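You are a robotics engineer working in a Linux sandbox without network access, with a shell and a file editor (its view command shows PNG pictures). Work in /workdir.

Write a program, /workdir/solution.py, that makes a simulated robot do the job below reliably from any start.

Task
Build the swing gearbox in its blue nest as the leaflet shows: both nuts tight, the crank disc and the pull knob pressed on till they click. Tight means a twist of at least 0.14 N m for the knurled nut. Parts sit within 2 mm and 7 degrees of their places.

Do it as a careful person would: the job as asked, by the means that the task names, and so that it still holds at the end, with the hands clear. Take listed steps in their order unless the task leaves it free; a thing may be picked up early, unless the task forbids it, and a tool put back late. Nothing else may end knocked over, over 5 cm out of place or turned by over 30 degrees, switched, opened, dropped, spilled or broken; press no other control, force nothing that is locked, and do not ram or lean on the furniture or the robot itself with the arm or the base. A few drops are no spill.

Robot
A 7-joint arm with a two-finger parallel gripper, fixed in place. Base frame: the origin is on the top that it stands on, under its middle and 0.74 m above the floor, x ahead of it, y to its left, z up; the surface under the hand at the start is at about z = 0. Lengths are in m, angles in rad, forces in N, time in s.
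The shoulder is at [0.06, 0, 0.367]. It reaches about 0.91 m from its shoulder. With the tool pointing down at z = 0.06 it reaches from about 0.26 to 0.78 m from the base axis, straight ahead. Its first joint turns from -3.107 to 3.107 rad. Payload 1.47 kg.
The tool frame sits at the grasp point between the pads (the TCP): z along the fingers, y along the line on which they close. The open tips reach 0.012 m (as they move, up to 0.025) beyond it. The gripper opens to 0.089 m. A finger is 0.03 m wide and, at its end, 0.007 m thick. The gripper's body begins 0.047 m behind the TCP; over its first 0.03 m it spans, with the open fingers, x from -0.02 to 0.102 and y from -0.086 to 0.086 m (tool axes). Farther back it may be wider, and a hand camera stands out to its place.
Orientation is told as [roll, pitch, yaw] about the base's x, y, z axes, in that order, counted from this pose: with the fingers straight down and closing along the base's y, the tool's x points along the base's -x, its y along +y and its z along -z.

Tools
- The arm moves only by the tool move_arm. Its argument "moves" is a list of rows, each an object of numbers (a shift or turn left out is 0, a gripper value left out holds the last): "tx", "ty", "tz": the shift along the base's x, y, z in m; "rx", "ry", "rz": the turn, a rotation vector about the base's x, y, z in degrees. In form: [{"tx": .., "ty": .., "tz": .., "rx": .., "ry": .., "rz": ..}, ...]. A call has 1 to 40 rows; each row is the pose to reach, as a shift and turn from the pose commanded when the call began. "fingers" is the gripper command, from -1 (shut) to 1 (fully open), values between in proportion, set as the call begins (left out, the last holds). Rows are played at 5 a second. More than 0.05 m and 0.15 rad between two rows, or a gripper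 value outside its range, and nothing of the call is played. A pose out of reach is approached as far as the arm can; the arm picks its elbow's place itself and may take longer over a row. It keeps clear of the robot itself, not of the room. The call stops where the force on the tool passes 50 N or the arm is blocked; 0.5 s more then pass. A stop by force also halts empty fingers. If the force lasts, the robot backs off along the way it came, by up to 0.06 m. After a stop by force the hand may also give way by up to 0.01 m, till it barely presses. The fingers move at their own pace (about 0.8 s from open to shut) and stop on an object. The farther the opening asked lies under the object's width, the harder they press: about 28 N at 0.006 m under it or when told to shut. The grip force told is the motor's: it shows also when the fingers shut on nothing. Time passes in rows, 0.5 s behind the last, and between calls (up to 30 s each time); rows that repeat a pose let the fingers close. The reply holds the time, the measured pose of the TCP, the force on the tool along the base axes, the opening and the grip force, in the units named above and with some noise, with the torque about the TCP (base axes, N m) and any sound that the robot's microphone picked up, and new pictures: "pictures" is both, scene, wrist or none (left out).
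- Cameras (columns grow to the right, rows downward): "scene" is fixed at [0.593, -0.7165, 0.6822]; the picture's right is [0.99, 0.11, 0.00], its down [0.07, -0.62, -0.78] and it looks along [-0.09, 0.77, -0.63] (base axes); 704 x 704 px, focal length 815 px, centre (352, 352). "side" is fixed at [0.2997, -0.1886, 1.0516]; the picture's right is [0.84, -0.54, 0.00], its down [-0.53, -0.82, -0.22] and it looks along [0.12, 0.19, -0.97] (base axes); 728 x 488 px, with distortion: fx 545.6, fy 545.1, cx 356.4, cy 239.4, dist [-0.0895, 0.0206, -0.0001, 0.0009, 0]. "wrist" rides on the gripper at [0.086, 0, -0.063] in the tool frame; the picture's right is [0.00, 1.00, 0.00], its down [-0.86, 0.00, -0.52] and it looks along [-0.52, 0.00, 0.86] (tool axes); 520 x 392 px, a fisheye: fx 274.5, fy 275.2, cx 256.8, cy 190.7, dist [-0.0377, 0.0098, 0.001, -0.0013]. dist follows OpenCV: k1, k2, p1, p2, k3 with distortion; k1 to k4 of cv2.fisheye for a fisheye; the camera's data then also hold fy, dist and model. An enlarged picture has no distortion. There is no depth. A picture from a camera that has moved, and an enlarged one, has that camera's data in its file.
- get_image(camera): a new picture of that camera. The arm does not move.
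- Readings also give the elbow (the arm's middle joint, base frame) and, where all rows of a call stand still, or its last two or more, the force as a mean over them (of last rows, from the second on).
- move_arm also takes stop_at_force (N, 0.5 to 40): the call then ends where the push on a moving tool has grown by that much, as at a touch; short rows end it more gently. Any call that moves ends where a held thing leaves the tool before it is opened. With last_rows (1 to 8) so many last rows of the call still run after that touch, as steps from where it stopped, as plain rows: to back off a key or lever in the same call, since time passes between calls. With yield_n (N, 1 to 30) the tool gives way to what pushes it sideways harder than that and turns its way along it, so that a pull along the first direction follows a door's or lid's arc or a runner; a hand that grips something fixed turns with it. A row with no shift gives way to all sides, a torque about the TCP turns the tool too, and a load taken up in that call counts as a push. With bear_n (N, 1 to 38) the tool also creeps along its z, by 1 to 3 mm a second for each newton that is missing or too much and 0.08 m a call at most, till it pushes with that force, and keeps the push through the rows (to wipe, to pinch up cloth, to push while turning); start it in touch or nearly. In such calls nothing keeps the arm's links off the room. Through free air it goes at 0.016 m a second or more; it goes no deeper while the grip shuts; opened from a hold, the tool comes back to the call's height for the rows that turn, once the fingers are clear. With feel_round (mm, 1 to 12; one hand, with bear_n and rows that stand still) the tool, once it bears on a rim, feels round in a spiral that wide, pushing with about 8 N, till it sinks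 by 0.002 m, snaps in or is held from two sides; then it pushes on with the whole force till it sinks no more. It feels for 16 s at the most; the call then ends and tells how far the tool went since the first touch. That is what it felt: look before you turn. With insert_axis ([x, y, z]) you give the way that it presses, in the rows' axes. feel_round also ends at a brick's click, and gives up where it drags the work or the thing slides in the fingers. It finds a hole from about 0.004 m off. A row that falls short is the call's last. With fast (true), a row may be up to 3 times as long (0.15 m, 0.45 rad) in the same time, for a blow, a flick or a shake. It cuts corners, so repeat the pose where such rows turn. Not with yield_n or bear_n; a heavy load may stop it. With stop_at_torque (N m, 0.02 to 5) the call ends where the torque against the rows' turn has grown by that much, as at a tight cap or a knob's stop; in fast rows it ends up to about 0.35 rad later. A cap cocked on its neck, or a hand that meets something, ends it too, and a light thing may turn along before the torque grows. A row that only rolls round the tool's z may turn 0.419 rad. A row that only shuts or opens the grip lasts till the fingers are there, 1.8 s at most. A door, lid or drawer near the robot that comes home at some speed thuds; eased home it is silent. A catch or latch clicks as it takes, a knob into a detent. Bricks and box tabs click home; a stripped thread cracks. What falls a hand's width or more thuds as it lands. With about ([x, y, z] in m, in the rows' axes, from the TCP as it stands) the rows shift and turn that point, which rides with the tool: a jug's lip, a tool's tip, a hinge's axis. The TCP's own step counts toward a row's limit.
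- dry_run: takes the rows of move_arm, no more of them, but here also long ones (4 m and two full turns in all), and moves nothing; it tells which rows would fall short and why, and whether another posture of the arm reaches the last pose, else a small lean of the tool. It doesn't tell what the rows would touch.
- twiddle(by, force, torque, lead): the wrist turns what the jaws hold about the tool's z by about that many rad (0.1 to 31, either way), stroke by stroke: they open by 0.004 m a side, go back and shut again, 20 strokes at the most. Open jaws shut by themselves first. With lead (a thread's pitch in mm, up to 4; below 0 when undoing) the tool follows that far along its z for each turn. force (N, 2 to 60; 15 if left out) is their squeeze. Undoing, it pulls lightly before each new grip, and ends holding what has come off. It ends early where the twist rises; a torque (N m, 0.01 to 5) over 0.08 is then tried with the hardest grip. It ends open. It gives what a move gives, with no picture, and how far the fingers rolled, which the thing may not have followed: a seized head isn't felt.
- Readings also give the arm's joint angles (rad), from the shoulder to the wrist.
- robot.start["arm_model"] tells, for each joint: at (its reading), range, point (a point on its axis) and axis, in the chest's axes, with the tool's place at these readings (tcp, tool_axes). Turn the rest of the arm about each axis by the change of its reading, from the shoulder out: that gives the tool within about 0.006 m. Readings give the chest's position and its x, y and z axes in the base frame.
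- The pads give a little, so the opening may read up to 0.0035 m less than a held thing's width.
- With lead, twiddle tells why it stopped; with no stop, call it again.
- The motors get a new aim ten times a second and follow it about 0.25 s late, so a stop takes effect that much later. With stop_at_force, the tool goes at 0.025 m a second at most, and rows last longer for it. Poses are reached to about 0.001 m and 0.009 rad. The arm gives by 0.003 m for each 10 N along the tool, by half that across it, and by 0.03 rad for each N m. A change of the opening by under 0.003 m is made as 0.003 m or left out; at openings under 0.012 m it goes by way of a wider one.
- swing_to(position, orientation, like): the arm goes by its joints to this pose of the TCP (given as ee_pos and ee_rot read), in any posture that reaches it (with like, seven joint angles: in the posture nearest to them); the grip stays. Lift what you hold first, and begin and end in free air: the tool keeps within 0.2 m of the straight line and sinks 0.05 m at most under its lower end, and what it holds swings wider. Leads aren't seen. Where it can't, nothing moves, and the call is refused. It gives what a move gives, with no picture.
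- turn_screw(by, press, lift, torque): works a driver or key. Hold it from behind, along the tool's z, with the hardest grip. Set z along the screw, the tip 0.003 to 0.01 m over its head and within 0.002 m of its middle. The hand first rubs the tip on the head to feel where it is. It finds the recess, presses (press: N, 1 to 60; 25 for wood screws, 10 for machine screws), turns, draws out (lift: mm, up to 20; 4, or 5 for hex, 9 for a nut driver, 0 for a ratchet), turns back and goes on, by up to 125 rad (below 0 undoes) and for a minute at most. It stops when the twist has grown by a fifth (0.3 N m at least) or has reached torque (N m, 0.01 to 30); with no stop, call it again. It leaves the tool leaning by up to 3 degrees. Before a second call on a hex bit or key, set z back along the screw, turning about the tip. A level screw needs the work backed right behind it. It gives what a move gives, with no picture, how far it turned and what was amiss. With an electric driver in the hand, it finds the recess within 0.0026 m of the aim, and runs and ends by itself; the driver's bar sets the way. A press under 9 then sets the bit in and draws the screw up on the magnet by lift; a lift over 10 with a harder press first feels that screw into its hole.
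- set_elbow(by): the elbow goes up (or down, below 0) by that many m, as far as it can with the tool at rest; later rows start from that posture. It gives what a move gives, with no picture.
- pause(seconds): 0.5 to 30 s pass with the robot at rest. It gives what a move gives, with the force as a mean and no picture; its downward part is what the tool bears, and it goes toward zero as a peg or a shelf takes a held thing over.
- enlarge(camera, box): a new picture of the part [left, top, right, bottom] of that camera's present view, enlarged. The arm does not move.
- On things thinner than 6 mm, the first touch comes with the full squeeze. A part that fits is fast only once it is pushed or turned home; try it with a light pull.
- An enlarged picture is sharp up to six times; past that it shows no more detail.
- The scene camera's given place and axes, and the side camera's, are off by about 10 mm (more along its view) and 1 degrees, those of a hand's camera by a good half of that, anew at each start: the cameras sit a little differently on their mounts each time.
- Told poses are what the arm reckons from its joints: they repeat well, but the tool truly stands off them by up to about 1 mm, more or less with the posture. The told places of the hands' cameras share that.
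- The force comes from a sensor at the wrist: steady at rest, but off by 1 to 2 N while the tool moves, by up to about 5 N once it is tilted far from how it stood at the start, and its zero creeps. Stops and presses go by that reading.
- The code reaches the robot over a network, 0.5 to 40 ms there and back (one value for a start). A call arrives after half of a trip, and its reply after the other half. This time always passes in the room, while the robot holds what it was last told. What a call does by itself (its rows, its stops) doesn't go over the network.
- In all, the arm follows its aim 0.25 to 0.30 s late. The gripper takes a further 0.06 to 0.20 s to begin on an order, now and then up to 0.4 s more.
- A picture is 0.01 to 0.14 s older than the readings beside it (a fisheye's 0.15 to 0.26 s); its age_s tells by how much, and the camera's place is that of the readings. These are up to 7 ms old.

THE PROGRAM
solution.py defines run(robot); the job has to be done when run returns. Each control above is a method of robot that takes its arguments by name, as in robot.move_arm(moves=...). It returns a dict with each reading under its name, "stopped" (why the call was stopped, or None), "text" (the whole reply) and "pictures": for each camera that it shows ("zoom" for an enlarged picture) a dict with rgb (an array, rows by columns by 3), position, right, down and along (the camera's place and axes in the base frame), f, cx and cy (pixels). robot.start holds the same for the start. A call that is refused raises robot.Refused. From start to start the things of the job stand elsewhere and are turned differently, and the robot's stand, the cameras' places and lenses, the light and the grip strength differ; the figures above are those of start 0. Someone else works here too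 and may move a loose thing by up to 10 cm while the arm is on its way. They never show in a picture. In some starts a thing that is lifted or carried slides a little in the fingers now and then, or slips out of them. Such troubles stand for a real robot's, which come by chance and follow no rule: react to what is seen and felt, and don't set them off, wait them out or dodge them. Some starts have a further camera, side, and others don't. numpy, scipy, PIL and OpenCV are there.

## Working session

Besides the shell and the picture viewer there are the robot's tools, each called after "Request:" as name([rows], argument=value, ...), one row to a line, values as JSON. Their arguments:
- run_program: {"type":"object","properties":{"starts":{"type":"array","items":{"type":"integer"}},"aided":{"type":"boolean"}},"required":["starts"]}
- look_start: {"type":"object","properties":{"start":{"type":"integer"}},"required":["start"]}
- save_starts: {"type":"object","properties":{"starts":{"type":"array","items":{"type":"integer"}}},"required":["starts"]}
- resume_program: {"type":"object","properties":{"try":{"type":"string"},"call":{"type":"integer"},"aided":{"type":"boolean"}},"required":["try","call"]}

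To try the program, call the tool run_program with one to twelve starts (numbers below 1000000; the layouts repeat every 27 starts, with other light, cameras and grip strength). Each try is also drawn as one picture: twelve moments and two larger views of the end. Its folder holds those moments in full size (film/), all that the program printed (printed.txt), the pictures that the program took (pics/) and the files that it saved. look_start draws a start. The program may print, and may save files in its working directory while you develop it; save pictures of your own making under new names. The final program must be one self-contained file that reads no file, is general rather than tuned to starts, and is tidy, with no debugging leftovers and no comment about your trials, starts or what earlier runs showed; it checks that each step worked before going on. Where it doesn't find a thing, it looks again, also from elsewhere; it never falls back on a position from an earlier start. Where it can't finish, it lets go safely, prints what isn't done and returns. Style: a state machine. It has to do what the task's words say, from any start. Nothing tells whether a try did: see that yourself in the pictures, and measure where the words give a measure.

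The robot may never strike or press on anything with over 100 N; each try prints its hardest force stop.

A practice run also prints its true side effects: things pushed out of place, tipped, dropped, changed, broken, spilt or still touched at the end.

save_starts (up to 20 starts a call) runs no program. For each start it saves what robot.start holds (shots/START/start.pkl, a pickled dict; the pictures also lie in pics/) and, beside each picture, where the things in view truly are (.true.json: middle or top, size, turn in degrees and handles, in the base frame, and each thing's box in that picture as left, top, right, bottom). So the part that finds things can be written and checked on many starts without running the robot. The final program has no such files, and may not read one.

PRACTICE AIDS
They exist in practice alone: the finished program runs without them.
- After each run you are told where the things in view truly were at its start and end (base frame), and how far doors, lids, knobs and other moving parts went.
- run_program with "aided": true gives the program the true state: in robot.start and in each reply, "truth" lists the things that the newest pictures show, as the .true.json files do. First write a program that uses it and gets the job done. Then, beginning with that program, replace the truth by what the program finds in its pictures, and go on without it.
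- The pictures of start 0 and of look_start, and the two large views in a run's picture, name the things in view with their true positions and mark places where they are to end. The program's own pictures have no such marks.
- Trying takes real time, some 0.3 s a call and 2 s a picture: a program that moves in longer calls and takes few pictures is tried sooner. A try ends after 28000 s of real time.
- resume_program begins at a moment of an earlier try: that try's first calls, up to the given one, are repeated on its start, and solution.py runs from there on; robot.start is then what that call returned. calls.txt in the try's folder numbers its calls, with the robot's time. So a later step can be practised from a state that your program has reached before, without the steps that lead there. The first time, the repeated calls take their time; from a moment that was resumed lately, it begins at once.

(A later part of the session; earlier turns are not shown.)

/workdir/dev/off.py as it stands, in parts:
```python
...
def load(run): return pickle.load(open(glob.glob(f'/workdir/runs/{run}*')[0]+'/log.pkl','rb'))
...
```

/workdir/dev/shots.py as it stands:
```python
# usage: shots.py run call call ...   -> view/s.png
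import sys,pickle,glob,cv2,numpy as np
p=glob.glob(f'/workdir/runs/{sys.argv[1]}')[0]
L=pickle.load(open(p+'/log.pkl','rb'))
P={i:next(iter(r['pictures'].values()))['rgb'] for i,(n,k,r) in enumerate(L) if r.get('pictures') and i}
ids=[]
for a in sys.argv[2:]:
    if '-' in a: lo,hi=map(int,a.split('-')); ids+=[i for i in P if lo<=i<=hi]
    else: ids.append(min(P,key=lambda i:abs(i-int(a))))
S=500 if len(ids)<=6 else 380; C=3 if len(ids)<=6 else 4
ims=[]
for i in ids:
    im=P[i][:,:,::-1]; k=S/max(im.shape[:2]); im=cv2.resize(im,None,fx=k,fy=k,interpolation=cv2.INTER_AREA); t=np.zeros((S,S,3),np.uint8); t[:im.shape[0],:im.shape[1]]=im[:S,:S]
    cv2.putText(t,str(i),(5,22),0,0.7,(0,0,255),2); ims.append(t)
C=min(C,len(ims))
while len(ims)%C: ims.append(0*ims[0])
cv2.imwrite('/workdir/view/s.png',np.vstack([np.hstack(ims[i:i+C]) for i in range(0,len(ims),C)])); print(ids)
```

View /workdir/view/s.png

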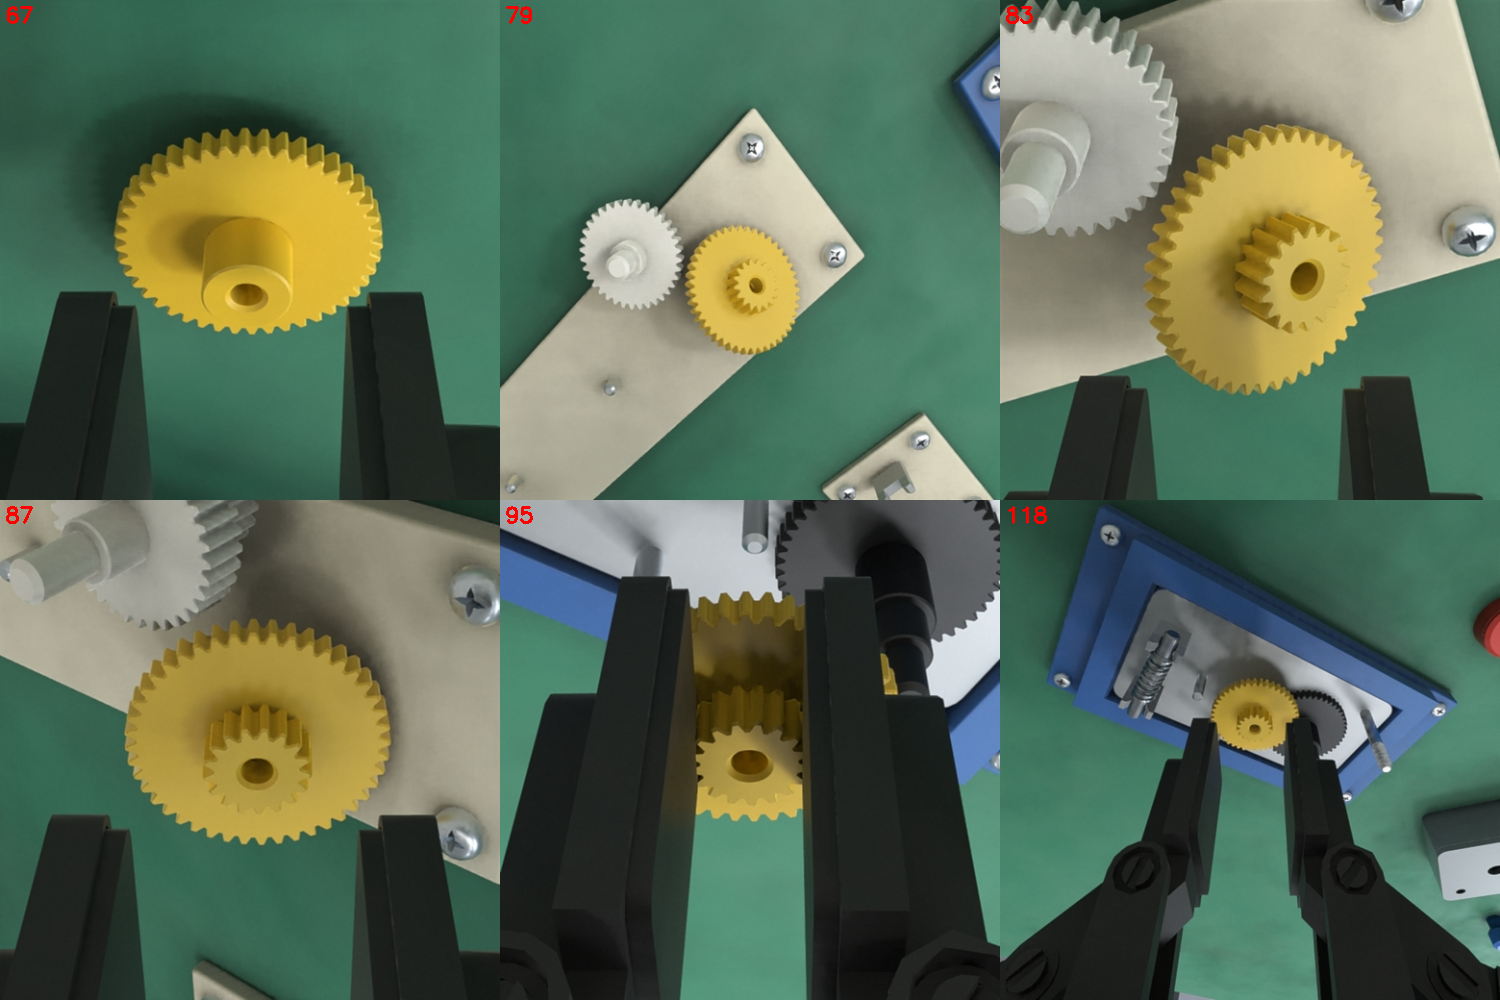

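```bash
cd /workdir && python - <<'E'
import pickle,numpy as np
L=pickle.load(open('runs/015_start67/log.pkl','rb'))
for i in (89,97,104,107,111,118,121,125,132,137):
    for t in L[i][2].get('truth',[]):
        if 'idler' in str(t.get('name')): print(i,t)
L=pickle.load(open('runs/015_start75/log.pkl','rb'))
for i in (79,95,118):
    for t in L[i][2].get('truth',[]):
        if 'idler' in str(t.get('name')): print(i,t)
E
python dev/shots.py 015_start67 97 104 107 111 125 132; awk '/STEP knurl/{f=1} f' runs/015_start62/debug.txt | cut -c1-250 | sed -n 1,75p
```

```text
89 {'name': 'idler gear', 'centre': [0.755, -0.036, 0.01], 'size': [0.035, 0.035, 0.019], 'yaw': 125.0, 'tilt': 0, 'foot_top_z': [0.0, 0.019]}
97 {'name': 'idler gear', 'centre': [0.774, 0.078, 0.064], 'size': [0.035, 0.035, 0.019], 'yaw': 145.0, 'tilt': 2, 'foot_top_z': [0.053, 0.074]}
104 {'name': 'idler gear', 'centre': [0.774, 0.077, 0.038], 'size': [0.035, 0.035, 0.019], 'yaw': 145.0, 'tilt': 3, 'foot_top_z': [0.028, 0.049]}
107 {'name': 'idler gear', 'centre': [0.774, 0.078, 0.031], 'size': [0.035, 0.035, 0.019], 'yaw': 145.0, 'tilt': 6, 'foot_top_z': [0.019, 0.042]}
111 {'name': 'idler gear', 'centre': [0.775, 0.078, 0.063], 'size': [0.035, 0.035, 0.019], 'yaw': 164.0, 'tilt': 2, 'foot_top_z': [0.053, 0.074]}
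118 {'name': 'idler gear', 'centre': [0.774, 0.078, 0.038], 'size': [0.035, 0.035, 0.019], 'yaw': 164.0, 'tilt': 5, 'foot_top_z': [0.026, 0.049]}
121 {'name': 'idler gear', 'centre': [0.774, 0.078, 0.031], 'size': [0.035, 0.035, 0.019], 'yaw': 165.0, 'tilt': 5, 'foot_top_z': [0.019, 0.043]}
125 {'name': 'idler gear', 'centre': [0.775, 0.078, 0.063], 'size': [0.035, 0.035, 0.019], 'yaw': 163.0, 'tilt': 2, 'foot_top_z': [0.053, 0.073]}
132 {'name': 'idler gear', 'centre': [0.774, 0.078, 0.038], 'size': [0.035, 0.035, 0.019], 'yaw': 163.0, 'tilt': 5, 'foot_top_z': [0.026, 0.05]}
137 {'name': 'idler gear', 'centre': [0.773, 0.079, 0.024], 'size': [0.035, 0.035, 0.019], 'yaw': 163.0, 'tilt': 0, 'foot_top_z': [0.014, 0.033]}
79 {'name': 'idler gear', 'centre': [0.37, 0.078, 0.017], 'size': [0.035, 0.035, 0.019], 'yaw': 36.0, 'tilt': 142, 'foot_top_z': [-0.002, 0.036]}
95 {'name': 'idler gear', 'centre': [0.448, -0.072, 0.061], 'size': [0.035, 0.035, 0.019], 'yaw': 66.0, 'tilt': 179, 'foot_top_z': [0.051, 0.071]}
118 {'name': 'idler gear', 'centre': [0.449, -0.072, 0.024], 'size': [0.035, 0.035, 0.019], 'yaw': 65.0, 'tilt': 180, 'foot_top_z': [0.014, 0.033]}
[97, 104, 107, 111, 125, 132]
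STEP knurled nut
STATE find
  #152 swing  t187.2 w327 c29 p[0.1013, -0.2865, 0.1303] r[ 0. -0. -0.] F[-0.6, 0.3, -0.3] o0.0659 g0.0    dq 0.02
  #154 enlarge
identify knurled nut [[0.77, 0.94], [0.8, 0.94]] 2 0.77 0.94 [ 0.053 -0.286  0.006] 0
STATE approach
  #155 move_1 {'fingers': -0.422} t193.2 w338 c32 p[0.1018, -0.2862, 0.1302] r[0. 0. 0.] F[-0.5, 0.3, -0.3] o0.0259 g0.1 {'mean force': [-0.59, 0.3, -0.34]}  
  #156 swing  t194.3 w339 c32 p[0.0535, -0.2854, 0.0697] r[ 0.    0.   -0.43] F[-0.3, 0.2, -0.1] o0.0259 g0.1    dq 0.07
grip 0.0167 0 1.56 2.62 [-1.762  0.436  0.241  2.368  2.855 -0.361 -0.846]
  #158 enlarge
identify knurled nut [[0.76, 0.91], [0.76, 0.91]] 2 0.76 0.91 [ 0.053 -0.286  0.006] 0
STATE grasp
  #159 move_1  t196.3 w342 c33 p[0.0523, -0.2863, 0.0708] r[ 0.    0.   -0.43] F[-0.5, 0.1, -0.3] o0.0259 g0.1   
  #160 move_8 {'stop_at_force': 3.5} t198.5 w345 c33 p[0.0529, -0.2855, 0.031] r[ 0.    0.   -0.43] F[-0.5, 0.3, -0.3] o0.0259 g0.0   
  #161 move_1 {'fingers': -0.804} t199.7 w347 c33 p[0.0528, -0.2856, 0.0311] r[ 0.    0.   -0.43] F[-0.4, 0.3, -0.1] o0.0166 g22.0 {'mean force': [-0.38, 0.25, -0.13]}  
  #162 move_4 {'stop_at_force': 12} t202.0 w351 c33 p[0.0529, -0.2855, 0.0759] r[ 0.    0.   -0.43] F[-0.6, 0.1, -0.5] o0.0166 g21.4   
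STATE carry
  #163 swing  t203.1 w353 c33 p[0.1463, -0.2177, 0.0962] r[ 0.   -0.   -0.16] F[-0.6, 0.1, -0.6] o0.0166 g21.9    dq 0.04
  #164 swing  t204.3 w356 c33 p[0.1831, -0.1321, 0.0863] r[-0.    0.    0.09] F[-0.5, 0.3, -0.6] o0.0166 g21.2    dq 0.11
STATE aim
  #166 enlarge
held [(np.float64(0.66), array([-0.1, -0. , -0. ]), array([ 0. ,  0.2, -0. ])), (np.float64(0.69), array([ 0.3,  0. , -0.4]), array([ 0. ,  1.1, -0. ]))]
STATE set_down
  #167 enlarge
held [(np.float64(0.67), array([ 0.3, -0.1, -0.4]), array([ 0. ,  0.4, -0. ])), (np.float64(0.67), array([ 0.5, -0. , -0.6]), array([ 0. ,  0.8, -0. ]))]
  #168 swing  t207.7 w365 c33 p[0.192, -0.3018, 0.0753] r[0. 0. 0.] F[-0.5, 0.3, -0.6] o0.0166 g21.5    dq 0.06
  #169 move_8 {'stop_at_force': 3.5} t210.0 w368 c33 p[0.1927, -0.3016, 0.0366] r[0. 0. 0.] F[-0.4, 0.2, -0.5] o0.0166 g21.6   
  #170 move_5 {'stop_at_force': 3.5} t211.5 w371 c33 p[0.1926, -0.3012, 0.0311] r[0. 0. 0.] F[-0.5, 0.3, 0.0] o0.0166 g21.6  stopped in row 5: the force on the tool changed by as much as was asked; the commanded pose now lies on the ro 
  #171 move_1 {'fingers': -0.447} t213.4 w374 c33 p[0.1918, -0.3022, 0.0313] r[0. 0. 0.] F[-0.4, 0.5, -0.3] o0.0241 g0.1 {'mean force': [-0.41, 0.29, -0.36]}  
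  #172 move_4  t214.8 w375 c33 p[0.1923, -0.3018, 0.07] r[0. 0. 0.] F[-0.5, 0.2, -0.6] o0.0241 g0.0   
STATE find
  #173 swing  t216.0 w377 c33 p[0.2396, -0.3024, 0.1303] r[-0.  0.  0.] F[-0.4, 0.2, -0.2] o0.0241 g0.1    dq 0.03
  #175 enlarge
identify knurled nut [[0.79, 0.94], [0.81, 0.95]] 2 0.79 0.94 [ 0.193 -0.301  0.007] 0
STATE approach
  #176 swing  t221.2 w385 c36 p[0.1927, -0.3009, 0.07] r[-0.   -0.   -0.08] F[-0.1, 0.3, -0.6] o0.0241 g0.0    dq 0.10
grip 0.0167 0 1.56 2.61 [-1.327  0.527  0.245  2.2    2.855 -0.443 -0.775]
  #178 enlarge
identify knurled nut [[0.76, 0.89], [0.78, 0.92]] 2 0.76 0.89 [ 0.192 -0.301  0.007] 0
STATE grasp
  #179 move_1  t223.3 w389 c36 p[0.1919, -0.3009, 0.0711] r[-0.   -0.   -0.08] F[-0.3, 0.2, -0.5] o0.0241 g0.0   
  #180 move_8 {'stop_at_force': 3.5} t225.4 w391 c36 p[0.1922, -0.3012, 0.0317] r[-0.   -0.   -0.08] F[-0.3, 0.2, -0.3] o0.0241 g0.0   
  #181 move_1 {'fingers': -0.804} t226.6 w392 c37 p[0.192, -0.3011, 0.0319] r[-0.   -0.   -0.08] F[-0.4, 0.2, -0.2] o0.0166 g21.7 {'mean force': [-0.32, 0.17, -0.26]}  
  #182 move_4 {'stop_at_force': 12} t228.9 w396 c37 p[0.1917, -0.3009, 0.0761] r[-0.   -0.   -0.08] F[-0.3, 0.3, -0.7] o0.0166 g21.2   
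STATE carry
  #183 swing  t230.9 w401 c37 p[0.206, -0.213, 0.0963] r[-0.01 -0.01  1.14] F[-0.3, 0.3, -0.6] o0.0166 g21.1    dq 0.05
  #184 swing  t232.8 w404 c37 p[0.1836, -0.1328, 0.0865] r[-0.    0.    2.36] F[-0.4, 0.2, -0.6] o0.0166 g20.7    dq 0.16
STATE aim
  #186 enlarge
held [(np.float64(0.71), array([-0.8,  0.1,  0.7]), array([-0. , -1.3, -0. ])), (np.float64(0.71), array([-1.3,  0.1,  1.2]), array([-0. , -2.1, -0. ]))]
  #187 enlarge
sight 0.71 [-0.63 -0.16 -0.14  0.   -0.06 -0.1  -0.41 -0.03  0.06]
  #188 move_1  t235.0 w410 c37 p[0.1835, -0.1328, 0.0871] r[-0.    0.02  2.36] F[0.3, 0.2, -0.8] o0.0166 g21.3   
STATE insert
  #189 move_8 {'stop_at_force': 3.5} t237.1 w417 c37 p[0.1834, -0.133, 0.0752] r[-0.    0.02  2.36] F[0.2, 0.7, -0.1] o0.0163 g21.3  stopped in row 8: the force on the tool changed by as much as was asked; the commanded pose now lies on the ro 
height -0.2 [ 0.2 -0.4]
STATE tighten
  #190 twidd {'by': 7.8, 'force': 15, 'torque': 0.19, 'lead': 0.8} t249.3 w456 c37 p[0.2258, -0.1635, 0.0866] r[0.02 0.12 2.84] F[-0.6, 0.0, -0.5] o0.0259 g0.1 {'fingers rolled': 2.618, 'strokes': 2} the arm was blocked; the commanded pose is now the
STATE check
  #192 enlarge
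sight 0.66 [-0.86 -0.41  0.15 -0.11 -0.04 -0.04  0.02  1.09  0.1 ]
check 0.87 [-0.6  0.1  4. ] 1.9 False
STATE regrip
  #193 swing  t251.9 w460 c38 p[0.1879, -0.1511, 0.0864] r[0.03 0.04 2.61] F[-0.1, -0.2, -0.6] o0.0259 g0.1    dq 0.05
  #194 swing  t253.2 w462 c38 p[0.1845, -0.1325, 0.0927] r[0.   0.   2.36] F[-0.2, 0.5, -0.8] o0.0259 g0.1    dq 0.04
  #196 enlarge
sight 0.68 [-0.36 -0.25 -0.05 -0.01  0.03 -0.12 -0.08 -0.61 -0.15]
check 0.91 [-0.2  0.2  4.2] 2.4 False
  #197 move_4 {'stop_at_force': 3.5} t255.9 w466 c38 p[0.1841, -0.1325, 0.0744] r[-0.    0.    2.36] F[-0.9, 0.5, -1.0] o0.0259 g0.0   
  #198 move_1 {'fingers': -0.804} t257.6 w472 c38 p[0.1837, -0.1323, 0.0743] r[-0.    0.    2.36] F[-0.8, 0.4, -0.4] o0.0166 g21.7 {'mean force': [-0.9, 0.42, -0.58]}  
STATE tighten
  #199 twidd {'by': 7.8, 'force': 15, 'torque': 0.19, 'lead': 0.8} t269.8 w515 c38 p[0.2059, -0.1486, 0.0794] r[0.02 0.05 2.85] F[-0.5, 0.3, -0.5] o0.0259 g0.1 {'fingers rolled': 2.618, 'strokes': 2} the arm was blocked; the commanded pose is now the
  #200 move_1  t270.4 w516 c38 p[0.207, -0.1487, 0.0795] r[0.02 0.05 2.85] F[-0.5, 0.3, -0.4] o0.0259 g0.0  stopped in row 1: the arm was blocked (arm near the robot's body); the commanded pose is now the measured one 
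  #201 move_1  t271.0 w517 c38 p[0.2067, -0.1484, 0.0794] r[0.02 0.05 2.85] F[-0.7, 0.2, -0.4] o0.0259 g0.1  stopped in row 1: the arm was blocked (arm near the robot's body); the commanded pose is now the measured one 
  #202 move_1  t271.6 w517 c38 p[0.2075, -0.1482, 0.0795] r[0.02 0.05 2.85] F[-0.4, 0.3, -0.5] o0.0259 g0.1  stopped in row 1: the arm was blocked (arm near the robot's body); the commanded pose is now the measured one 
```

View /workdir/view/s.png

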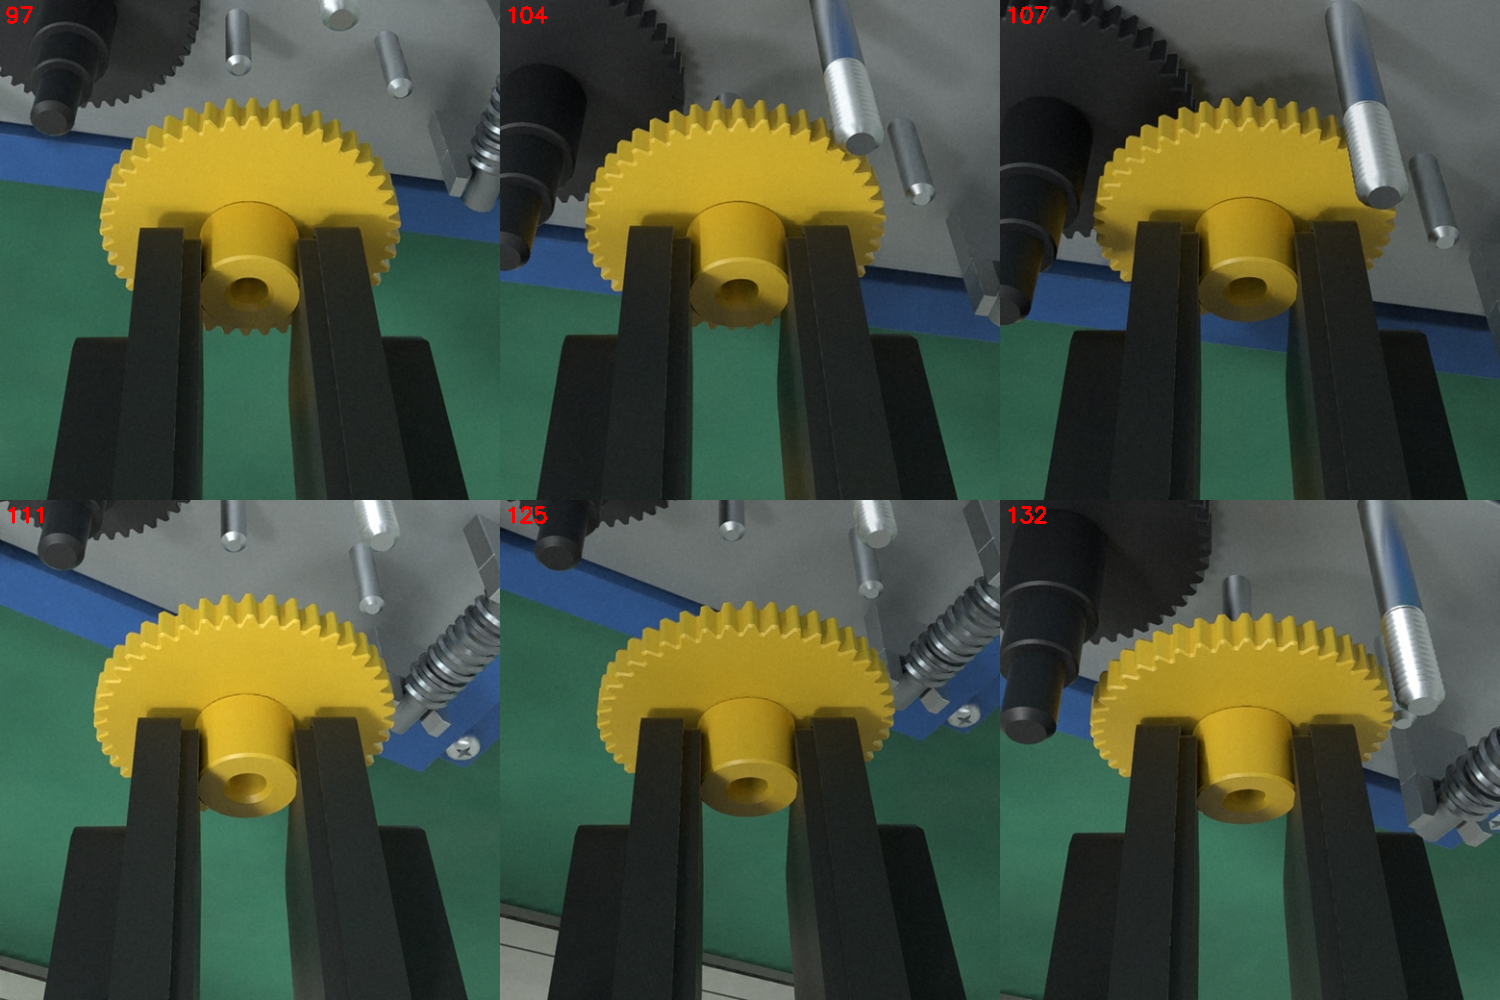

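```bash
cd /workdir && python - <<'E'
import pickle,numpy as np,glob
np.set_printoptions(precision=2,suppress=True,linewidth=200)
L=pickle.load(open('runs/015_start62/log.pkl','rb'))
print(np.array(L[0][2]['arm_model']['range']).T)
for i in (184,188,189,190,194,198,199,200): print(i,L[i][0],np.array(L[i][2]['joint angles']),L[i][2].get('elbow'))
print(L[190][2]['text'][:900])
for p in sorted(glob.glob('runs/015_*')):
    L=pickle.load(open(p+'/log.pkl','rb')); print(p)
    for i,(n,k,r) in enumerate(L):
        if n=='twiddle':
            a=np.array(L[i-1][2]['joint angles']); b=np.array(r['joint angles'])
            print('  ',i,'q7 %.2f -> %.2f'%(a[6],b[6]),'others %.2f'%np.abs(a-b)[:6].max(),'q5 %.2f'%a[4],r['fingers rolled'],r['strokes'],np.round((np.array(r['ee_pos'])-L[i-1][2]['ee_pos'])*1e3,1),(r['stopped'] or '')[:20])
E
```

```text
[[-3.05 -2.02 -3.05 -0.05 -3.05 -1.66 -3.05]
 [ 3.05  2.06  3.05  3.16  3.05  3.11  3.05]]
184 swing_to [-1.27  0.18  0.59  2.76  2.74 -0.25 -2.66] [0.1159, -0.082, 0.648]
188 move_arm [-1.26  0.15  0.59  2.78  2.75 -0.23 -2.65] [0.1141, -0.075, 0.6499]
189 move_arm [-1.09  0.19  0.46  2.79  2.63 -0.18 -2.5 ] [0.128, -0.0798, 0.6461]
190 twiddle [-1.64  0.21  1.14  2.85  1.97 -0.21 -2.21] [0.1021, -0.0851, 0.6489]
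194 swing_to [-1.25  0.15  0.55  2.75  2.84 -0.27 -2.77] [0.1141, -0.076, 0.65]
198 move_arm [-1.07  0.22  0.41  2.76  2.7  -0.2  -2.6 ] [0.131, -0.0872, 0.6428]
199 twiddle [-1.58  0.26  1.09  2.86  2.   -0.26 -2.24] [0.106, -0.099, 0.6439]
200 move_arm [-1.58  0.26  1.1   2.86  2.   -0.26 -2.24] [0.106, -0.099, 0.6439]
clock: 249.3
ee_pos: [0.2258, -0.1635, 0.0866]
ee_rot: [0.025, 0.122, 2.843]
wrist_force: [-0.6, 0.0, -0.5]
ft_torque: [0.0, -0.11, 0.0]
opening: 0.0259
gripper_force: 0.1
joint angles: [-1.637, 0.209, 1.141, 2.845, 1.972, -0.206, -2.21]
elbow: [0.1021, -0.0851, 0.6489]
chest position: [-0.0, 0.0001, 0.3669]
chest axes: [[1.0, 0.0, 0.0], [0.0, 1.0, 0.0], [0.0, 0.0, 1.0]]
stops so far: 1
stopped: the arm was blocked; the commanded pose is now the measured one
fingers rolled: 2.618
strokes: 2
runs/015_start58
   153 q7 -0.97 -> 0.41 others 0.20 q5 -0.03 7.802 4 [-0.5  0.5 -0.9] 
   155 q7 0.41 -> 1.74 others 0.27 q5 0.17 7.802 4 [-0.9  0.5 -1.3] 
   157 q7 1.74 -> 0.42 others 0.42 q5 0.44 7.802 4 [-0.3  0.2 -0.2] 
   159 q7 0.40 -> 1.70 others 0.33 q5 0.03 7.802 4 [-1.3 -0.3 -0.6] 
   161 q7 1.70 -> 1.40 others 0.10 q5 0.36 6.58 4 [-1.1  1.6 -0.4] the twist at the wri
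   187 q7 -0.42 -> 0.77 others 0.47 q5 -2.69 7.802 4 [-0.6  0.6 -0.6] 
   189 q7 0.78 -> 2.16 others 0.27 q5 -2.22 7.802 4 [-0.1  0.3 -0.4] 
   191 q7 2.15 -> 0.64 others 0.26 q5 -1.94 7.802 4 [-0.2  0.8 -0.6] 
   193 q7 0.67 -> 2.06 others 0.25 q5 -2.21 7.802 4 [-0.6  1.  -0.9] 
   195 q7 2.05 -> 1.70 others 0.07 q5 -1.95 6.336 4 [-1.4  0.3  0.3] the twist at the wri
runs/015_start61
   175 q7 -2.52 -> 1.02 others 1.07 q5 -2.84 7.802 3 [ 0.2  0.8 -1.2] 
   177 q7 1.02 -> 2.52 others 0.08 q5 -1.78 7.802 4 [ 0.6  0.2 -1.3] 
   179 q7 2.49 -> 0.95 others 0.21 q5 -1.72 7.802 4 [-0.9  1.  -1.1] 
   181 q7 0.96 -> 2.40 others 0.19 q5 -1.86 7.802 4 [ 0.   0.  -0.8] 
   183 q7 2.38 -> 1.91 others 0.06 q5 -1.71 5.986 4 [ 0.3 -0.4 -0.5] the twist at the wri
   207 q7 -0.04 -> 0.83 others 0.66 q5 -2.69 7.802 4 [-0.9 -0.7 -0.6] 
   209 q7 0.84 -> 2.21 others 0.22 q5 -2.03 7.802 4 [-0.5 -0.4 -0.5] 
   211 q7 2.19 -> 0.73 others 0.21 q5 -1.80 7.802 4 [ 0.1 -1.3 -1.4] 
   213 q7 0.71 -> 2.08 others 0.21 q5 -2.00 7.802 4 [-0.4 -1.5 -0.8] 
   215 q7 2.10 -> 1.77 others 0.06 q5 -1.80 6.144 4 [ 0.3  0.1 -1.8] the twist at the wri
runs/015_start62
   190 q7 -2.50 -> -2.21 others 0.69 q5 2.63 2.618 2 [ 42.4 -30.5  11.4] the arm was blocked;
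   199 q7 -2.60 -> -2.24 others 0.70 q5 2.70 2.618 2 [ 22.2 -16.3   5.1] the arm was blocked;
   211 q7 -2.43 -> -2.23 others 0.58 q5 2.58 2.618 2 [ 25.  -17.4   6. ] the arm was blocked;
runs/015_start64
   160 q7 0.09 -> 1.82 others 0.18 q5 2.77 7.802 4 [-0.1 -0.2 -0.1] 
   162 q7 1.84 -> 1.54 others 0.21 q5 2.59 7.802 4 [-1.  -0.6 -2.3] 
   164 q7 1.52 -> 2.40 others 0.52 q5 2.39 7.802 4 [-0.1 -0.7 -0.9] 
   166 q7 2.37 -> 1.52 others 0.60 q5 2.92 7.802 4 [ 0.   0.2 -1.3] 
   168 q7 1.52 -> 1.31 others 0.10 q5 2.31 6.754 5 [ 0.   0.  -0.4] the twist at the wri
   190 q7 0.22 -> 1.90 others 0.13 q5 2.77 7.802 4 [-0.5  0.1 -1.2] 
   192 q7 1.90 -> 0.83 others 0.51 q5 2.63 7.802 4 [ 0.2 -0.2  0. ] 
   194 q7 0.83 -> 1.85 others 0.47 q5 2.11 7.802 4 [ 0.3  0.1 -0.9] 
   196 q7 1.85 -> 0.78 others 0.50 q5 2.58 7.802 4 [-0.2  0.3 -0.9] 
   198 q7 0.78 -> 1.37 others 0.22 q5 2.08 6.528 5 [ 0.  -0.1 -1.2] the twist at the wri
runs/015_start67
   221 q7 -0.17 -> 1.27 others 0.21 q5 -0.01 7.802 4 [-1.3 -0.5  0.1] 
   223 q7 1.28 -> 2.75 others 0.21 q5 0.19 7.802 4 [ 0.5 -0.9  1.4] 
   225 q7 2.74 -> 1.20 others 0.26 q5 0.41 7.802 4 [-0.8 -0.5  1.4] 
   227 q7 1.20 -> 2.63 others 0.24 q5 0.16 7.802 4 [-0.6 -0.1  0.8] 
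   229 q7 2.64 -> 0.06 others 0.43 q5 0.39 6.51 5 [-1.2 -0.5  0.8] the twist at the wri
   251 q7 -0.38 -> 1.03 others 0.24 q5 -0.01 7.802 4 [-0.6  0.8 -1.2] 
   253 q7 1.03 -> 2.44 others 0.26 q5 0.23 7.802 4 [-1.2 -0.1 -0.2] 
   255 q7 2.44 -> 0.98 others 0.32 q5 0.48 7.802 4 [-0.7  0.  -0.1] 
   257 q7 0.97 -> 2.36 others 0.29 q5 0.17 7.802 4 [ 0.1  0.8 -0.1] 
   259 q7 2.36 -> 0.14 others 0.49 q5 0.46 6.842 5 [-0.5  0.5 -0.2] the twist at the wri
runs/015_start68
   206 q7 -0.14 -> 1.21 others 0.26 q5 0.00 7.802 4 [ 0.2 -0.7 -0.6] 
   208 q7 1.21 -> 2.50 others 0.30 q5 0.23 7.802 4 [-0.5 -1.3 -1.4] 
   210 q7 2.52 -> 1.15 others 0.34 q5 0.52 7.802 4 [ 0.8 -0.1 -1. ] 
   212 q7 1.14 -> 2.42 others 0.33 q5 0.18 7.802 4 [-0.2 -0.4 -1.3] 
   214 q7 2.43 -> 2.21 others 0.09 q5 0.50 6.318 4 [ 0.8 -1.  -1.1] the twist at the wri
   236 q7 0.20 -> 1.51 others 0.30 q5 -0.02 7.802 4 [-0.4 -0.3 -0.7] 
   238 q7 1.51 -> 2.81 others 0.31 q5 0.27 7.802 4 [ 0.5 -0.2 -1. ] 
   240 q7 2.80 -> 1.43 others 0.36 q5 0.59 7.802 4 [ 1.1 -0.6 -1. ] 
   242 q7 1.42 -> 2.71 others 0.32 q5 0.24 7.802 4 [-0.9 -0.6 -0.7] 
   244 q7 2.71 -> 2.37 others 0.10 q5 0.56 5.952 4 [ 0.3 -0.3 -0.4] the twist at the wri
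runs/015_start69
   150 q7 -0.85 -> 0.22 others 0.40 q5 -2.78 7.802 4 [ 0.5 -0.4 -0.7] 
   152 q7 0.20 -> 1.27 others 0.40 q5 -2.37 7.802 4 [ 0.7 -1.  -0.7] 
   154 q7 1.28 -> 2.62 others 0.21 q5 -1.97 7.802 4 [ 1.  -0.4 -0.7] 
   156 q7 2.62 -> 1.18 others 0.23 q5 -1.76 7.802 4 [-0.1 -0.7 -0.7] 
   158 q7 1.18 -> 0.98 others 0.07 q5 -1.98 6.772 5 [ 0.3  0.3 -0.9] the twist at the wri
   180 q7 -0.34 -> 0.65 others 0.50 q5 -2.73 7.802 4 [ 0.   0.1 -0.6] 
   182 q7 0.66 -> 1.85 others 0.35 q5 -2.24 7.802 4 [-0.6 -0.6 -1.7] 
   184 q7 1.87 -> 0.53 others 0.34 q5 -1.90 7.802 4 [ 0.4 -1.6 -1.4] 
   186 q7 0.55 -> 1.78 others 0.33 q5 -2.24 7.802 4 [ 0.3  0.7 -1.5] 
   188 q7 1.75 -> 1.67 others 0.04 q5 -1.90 6.667 4 [-0.1 -0.6 -0.7] the twist at the wri
runs/015_start75
```

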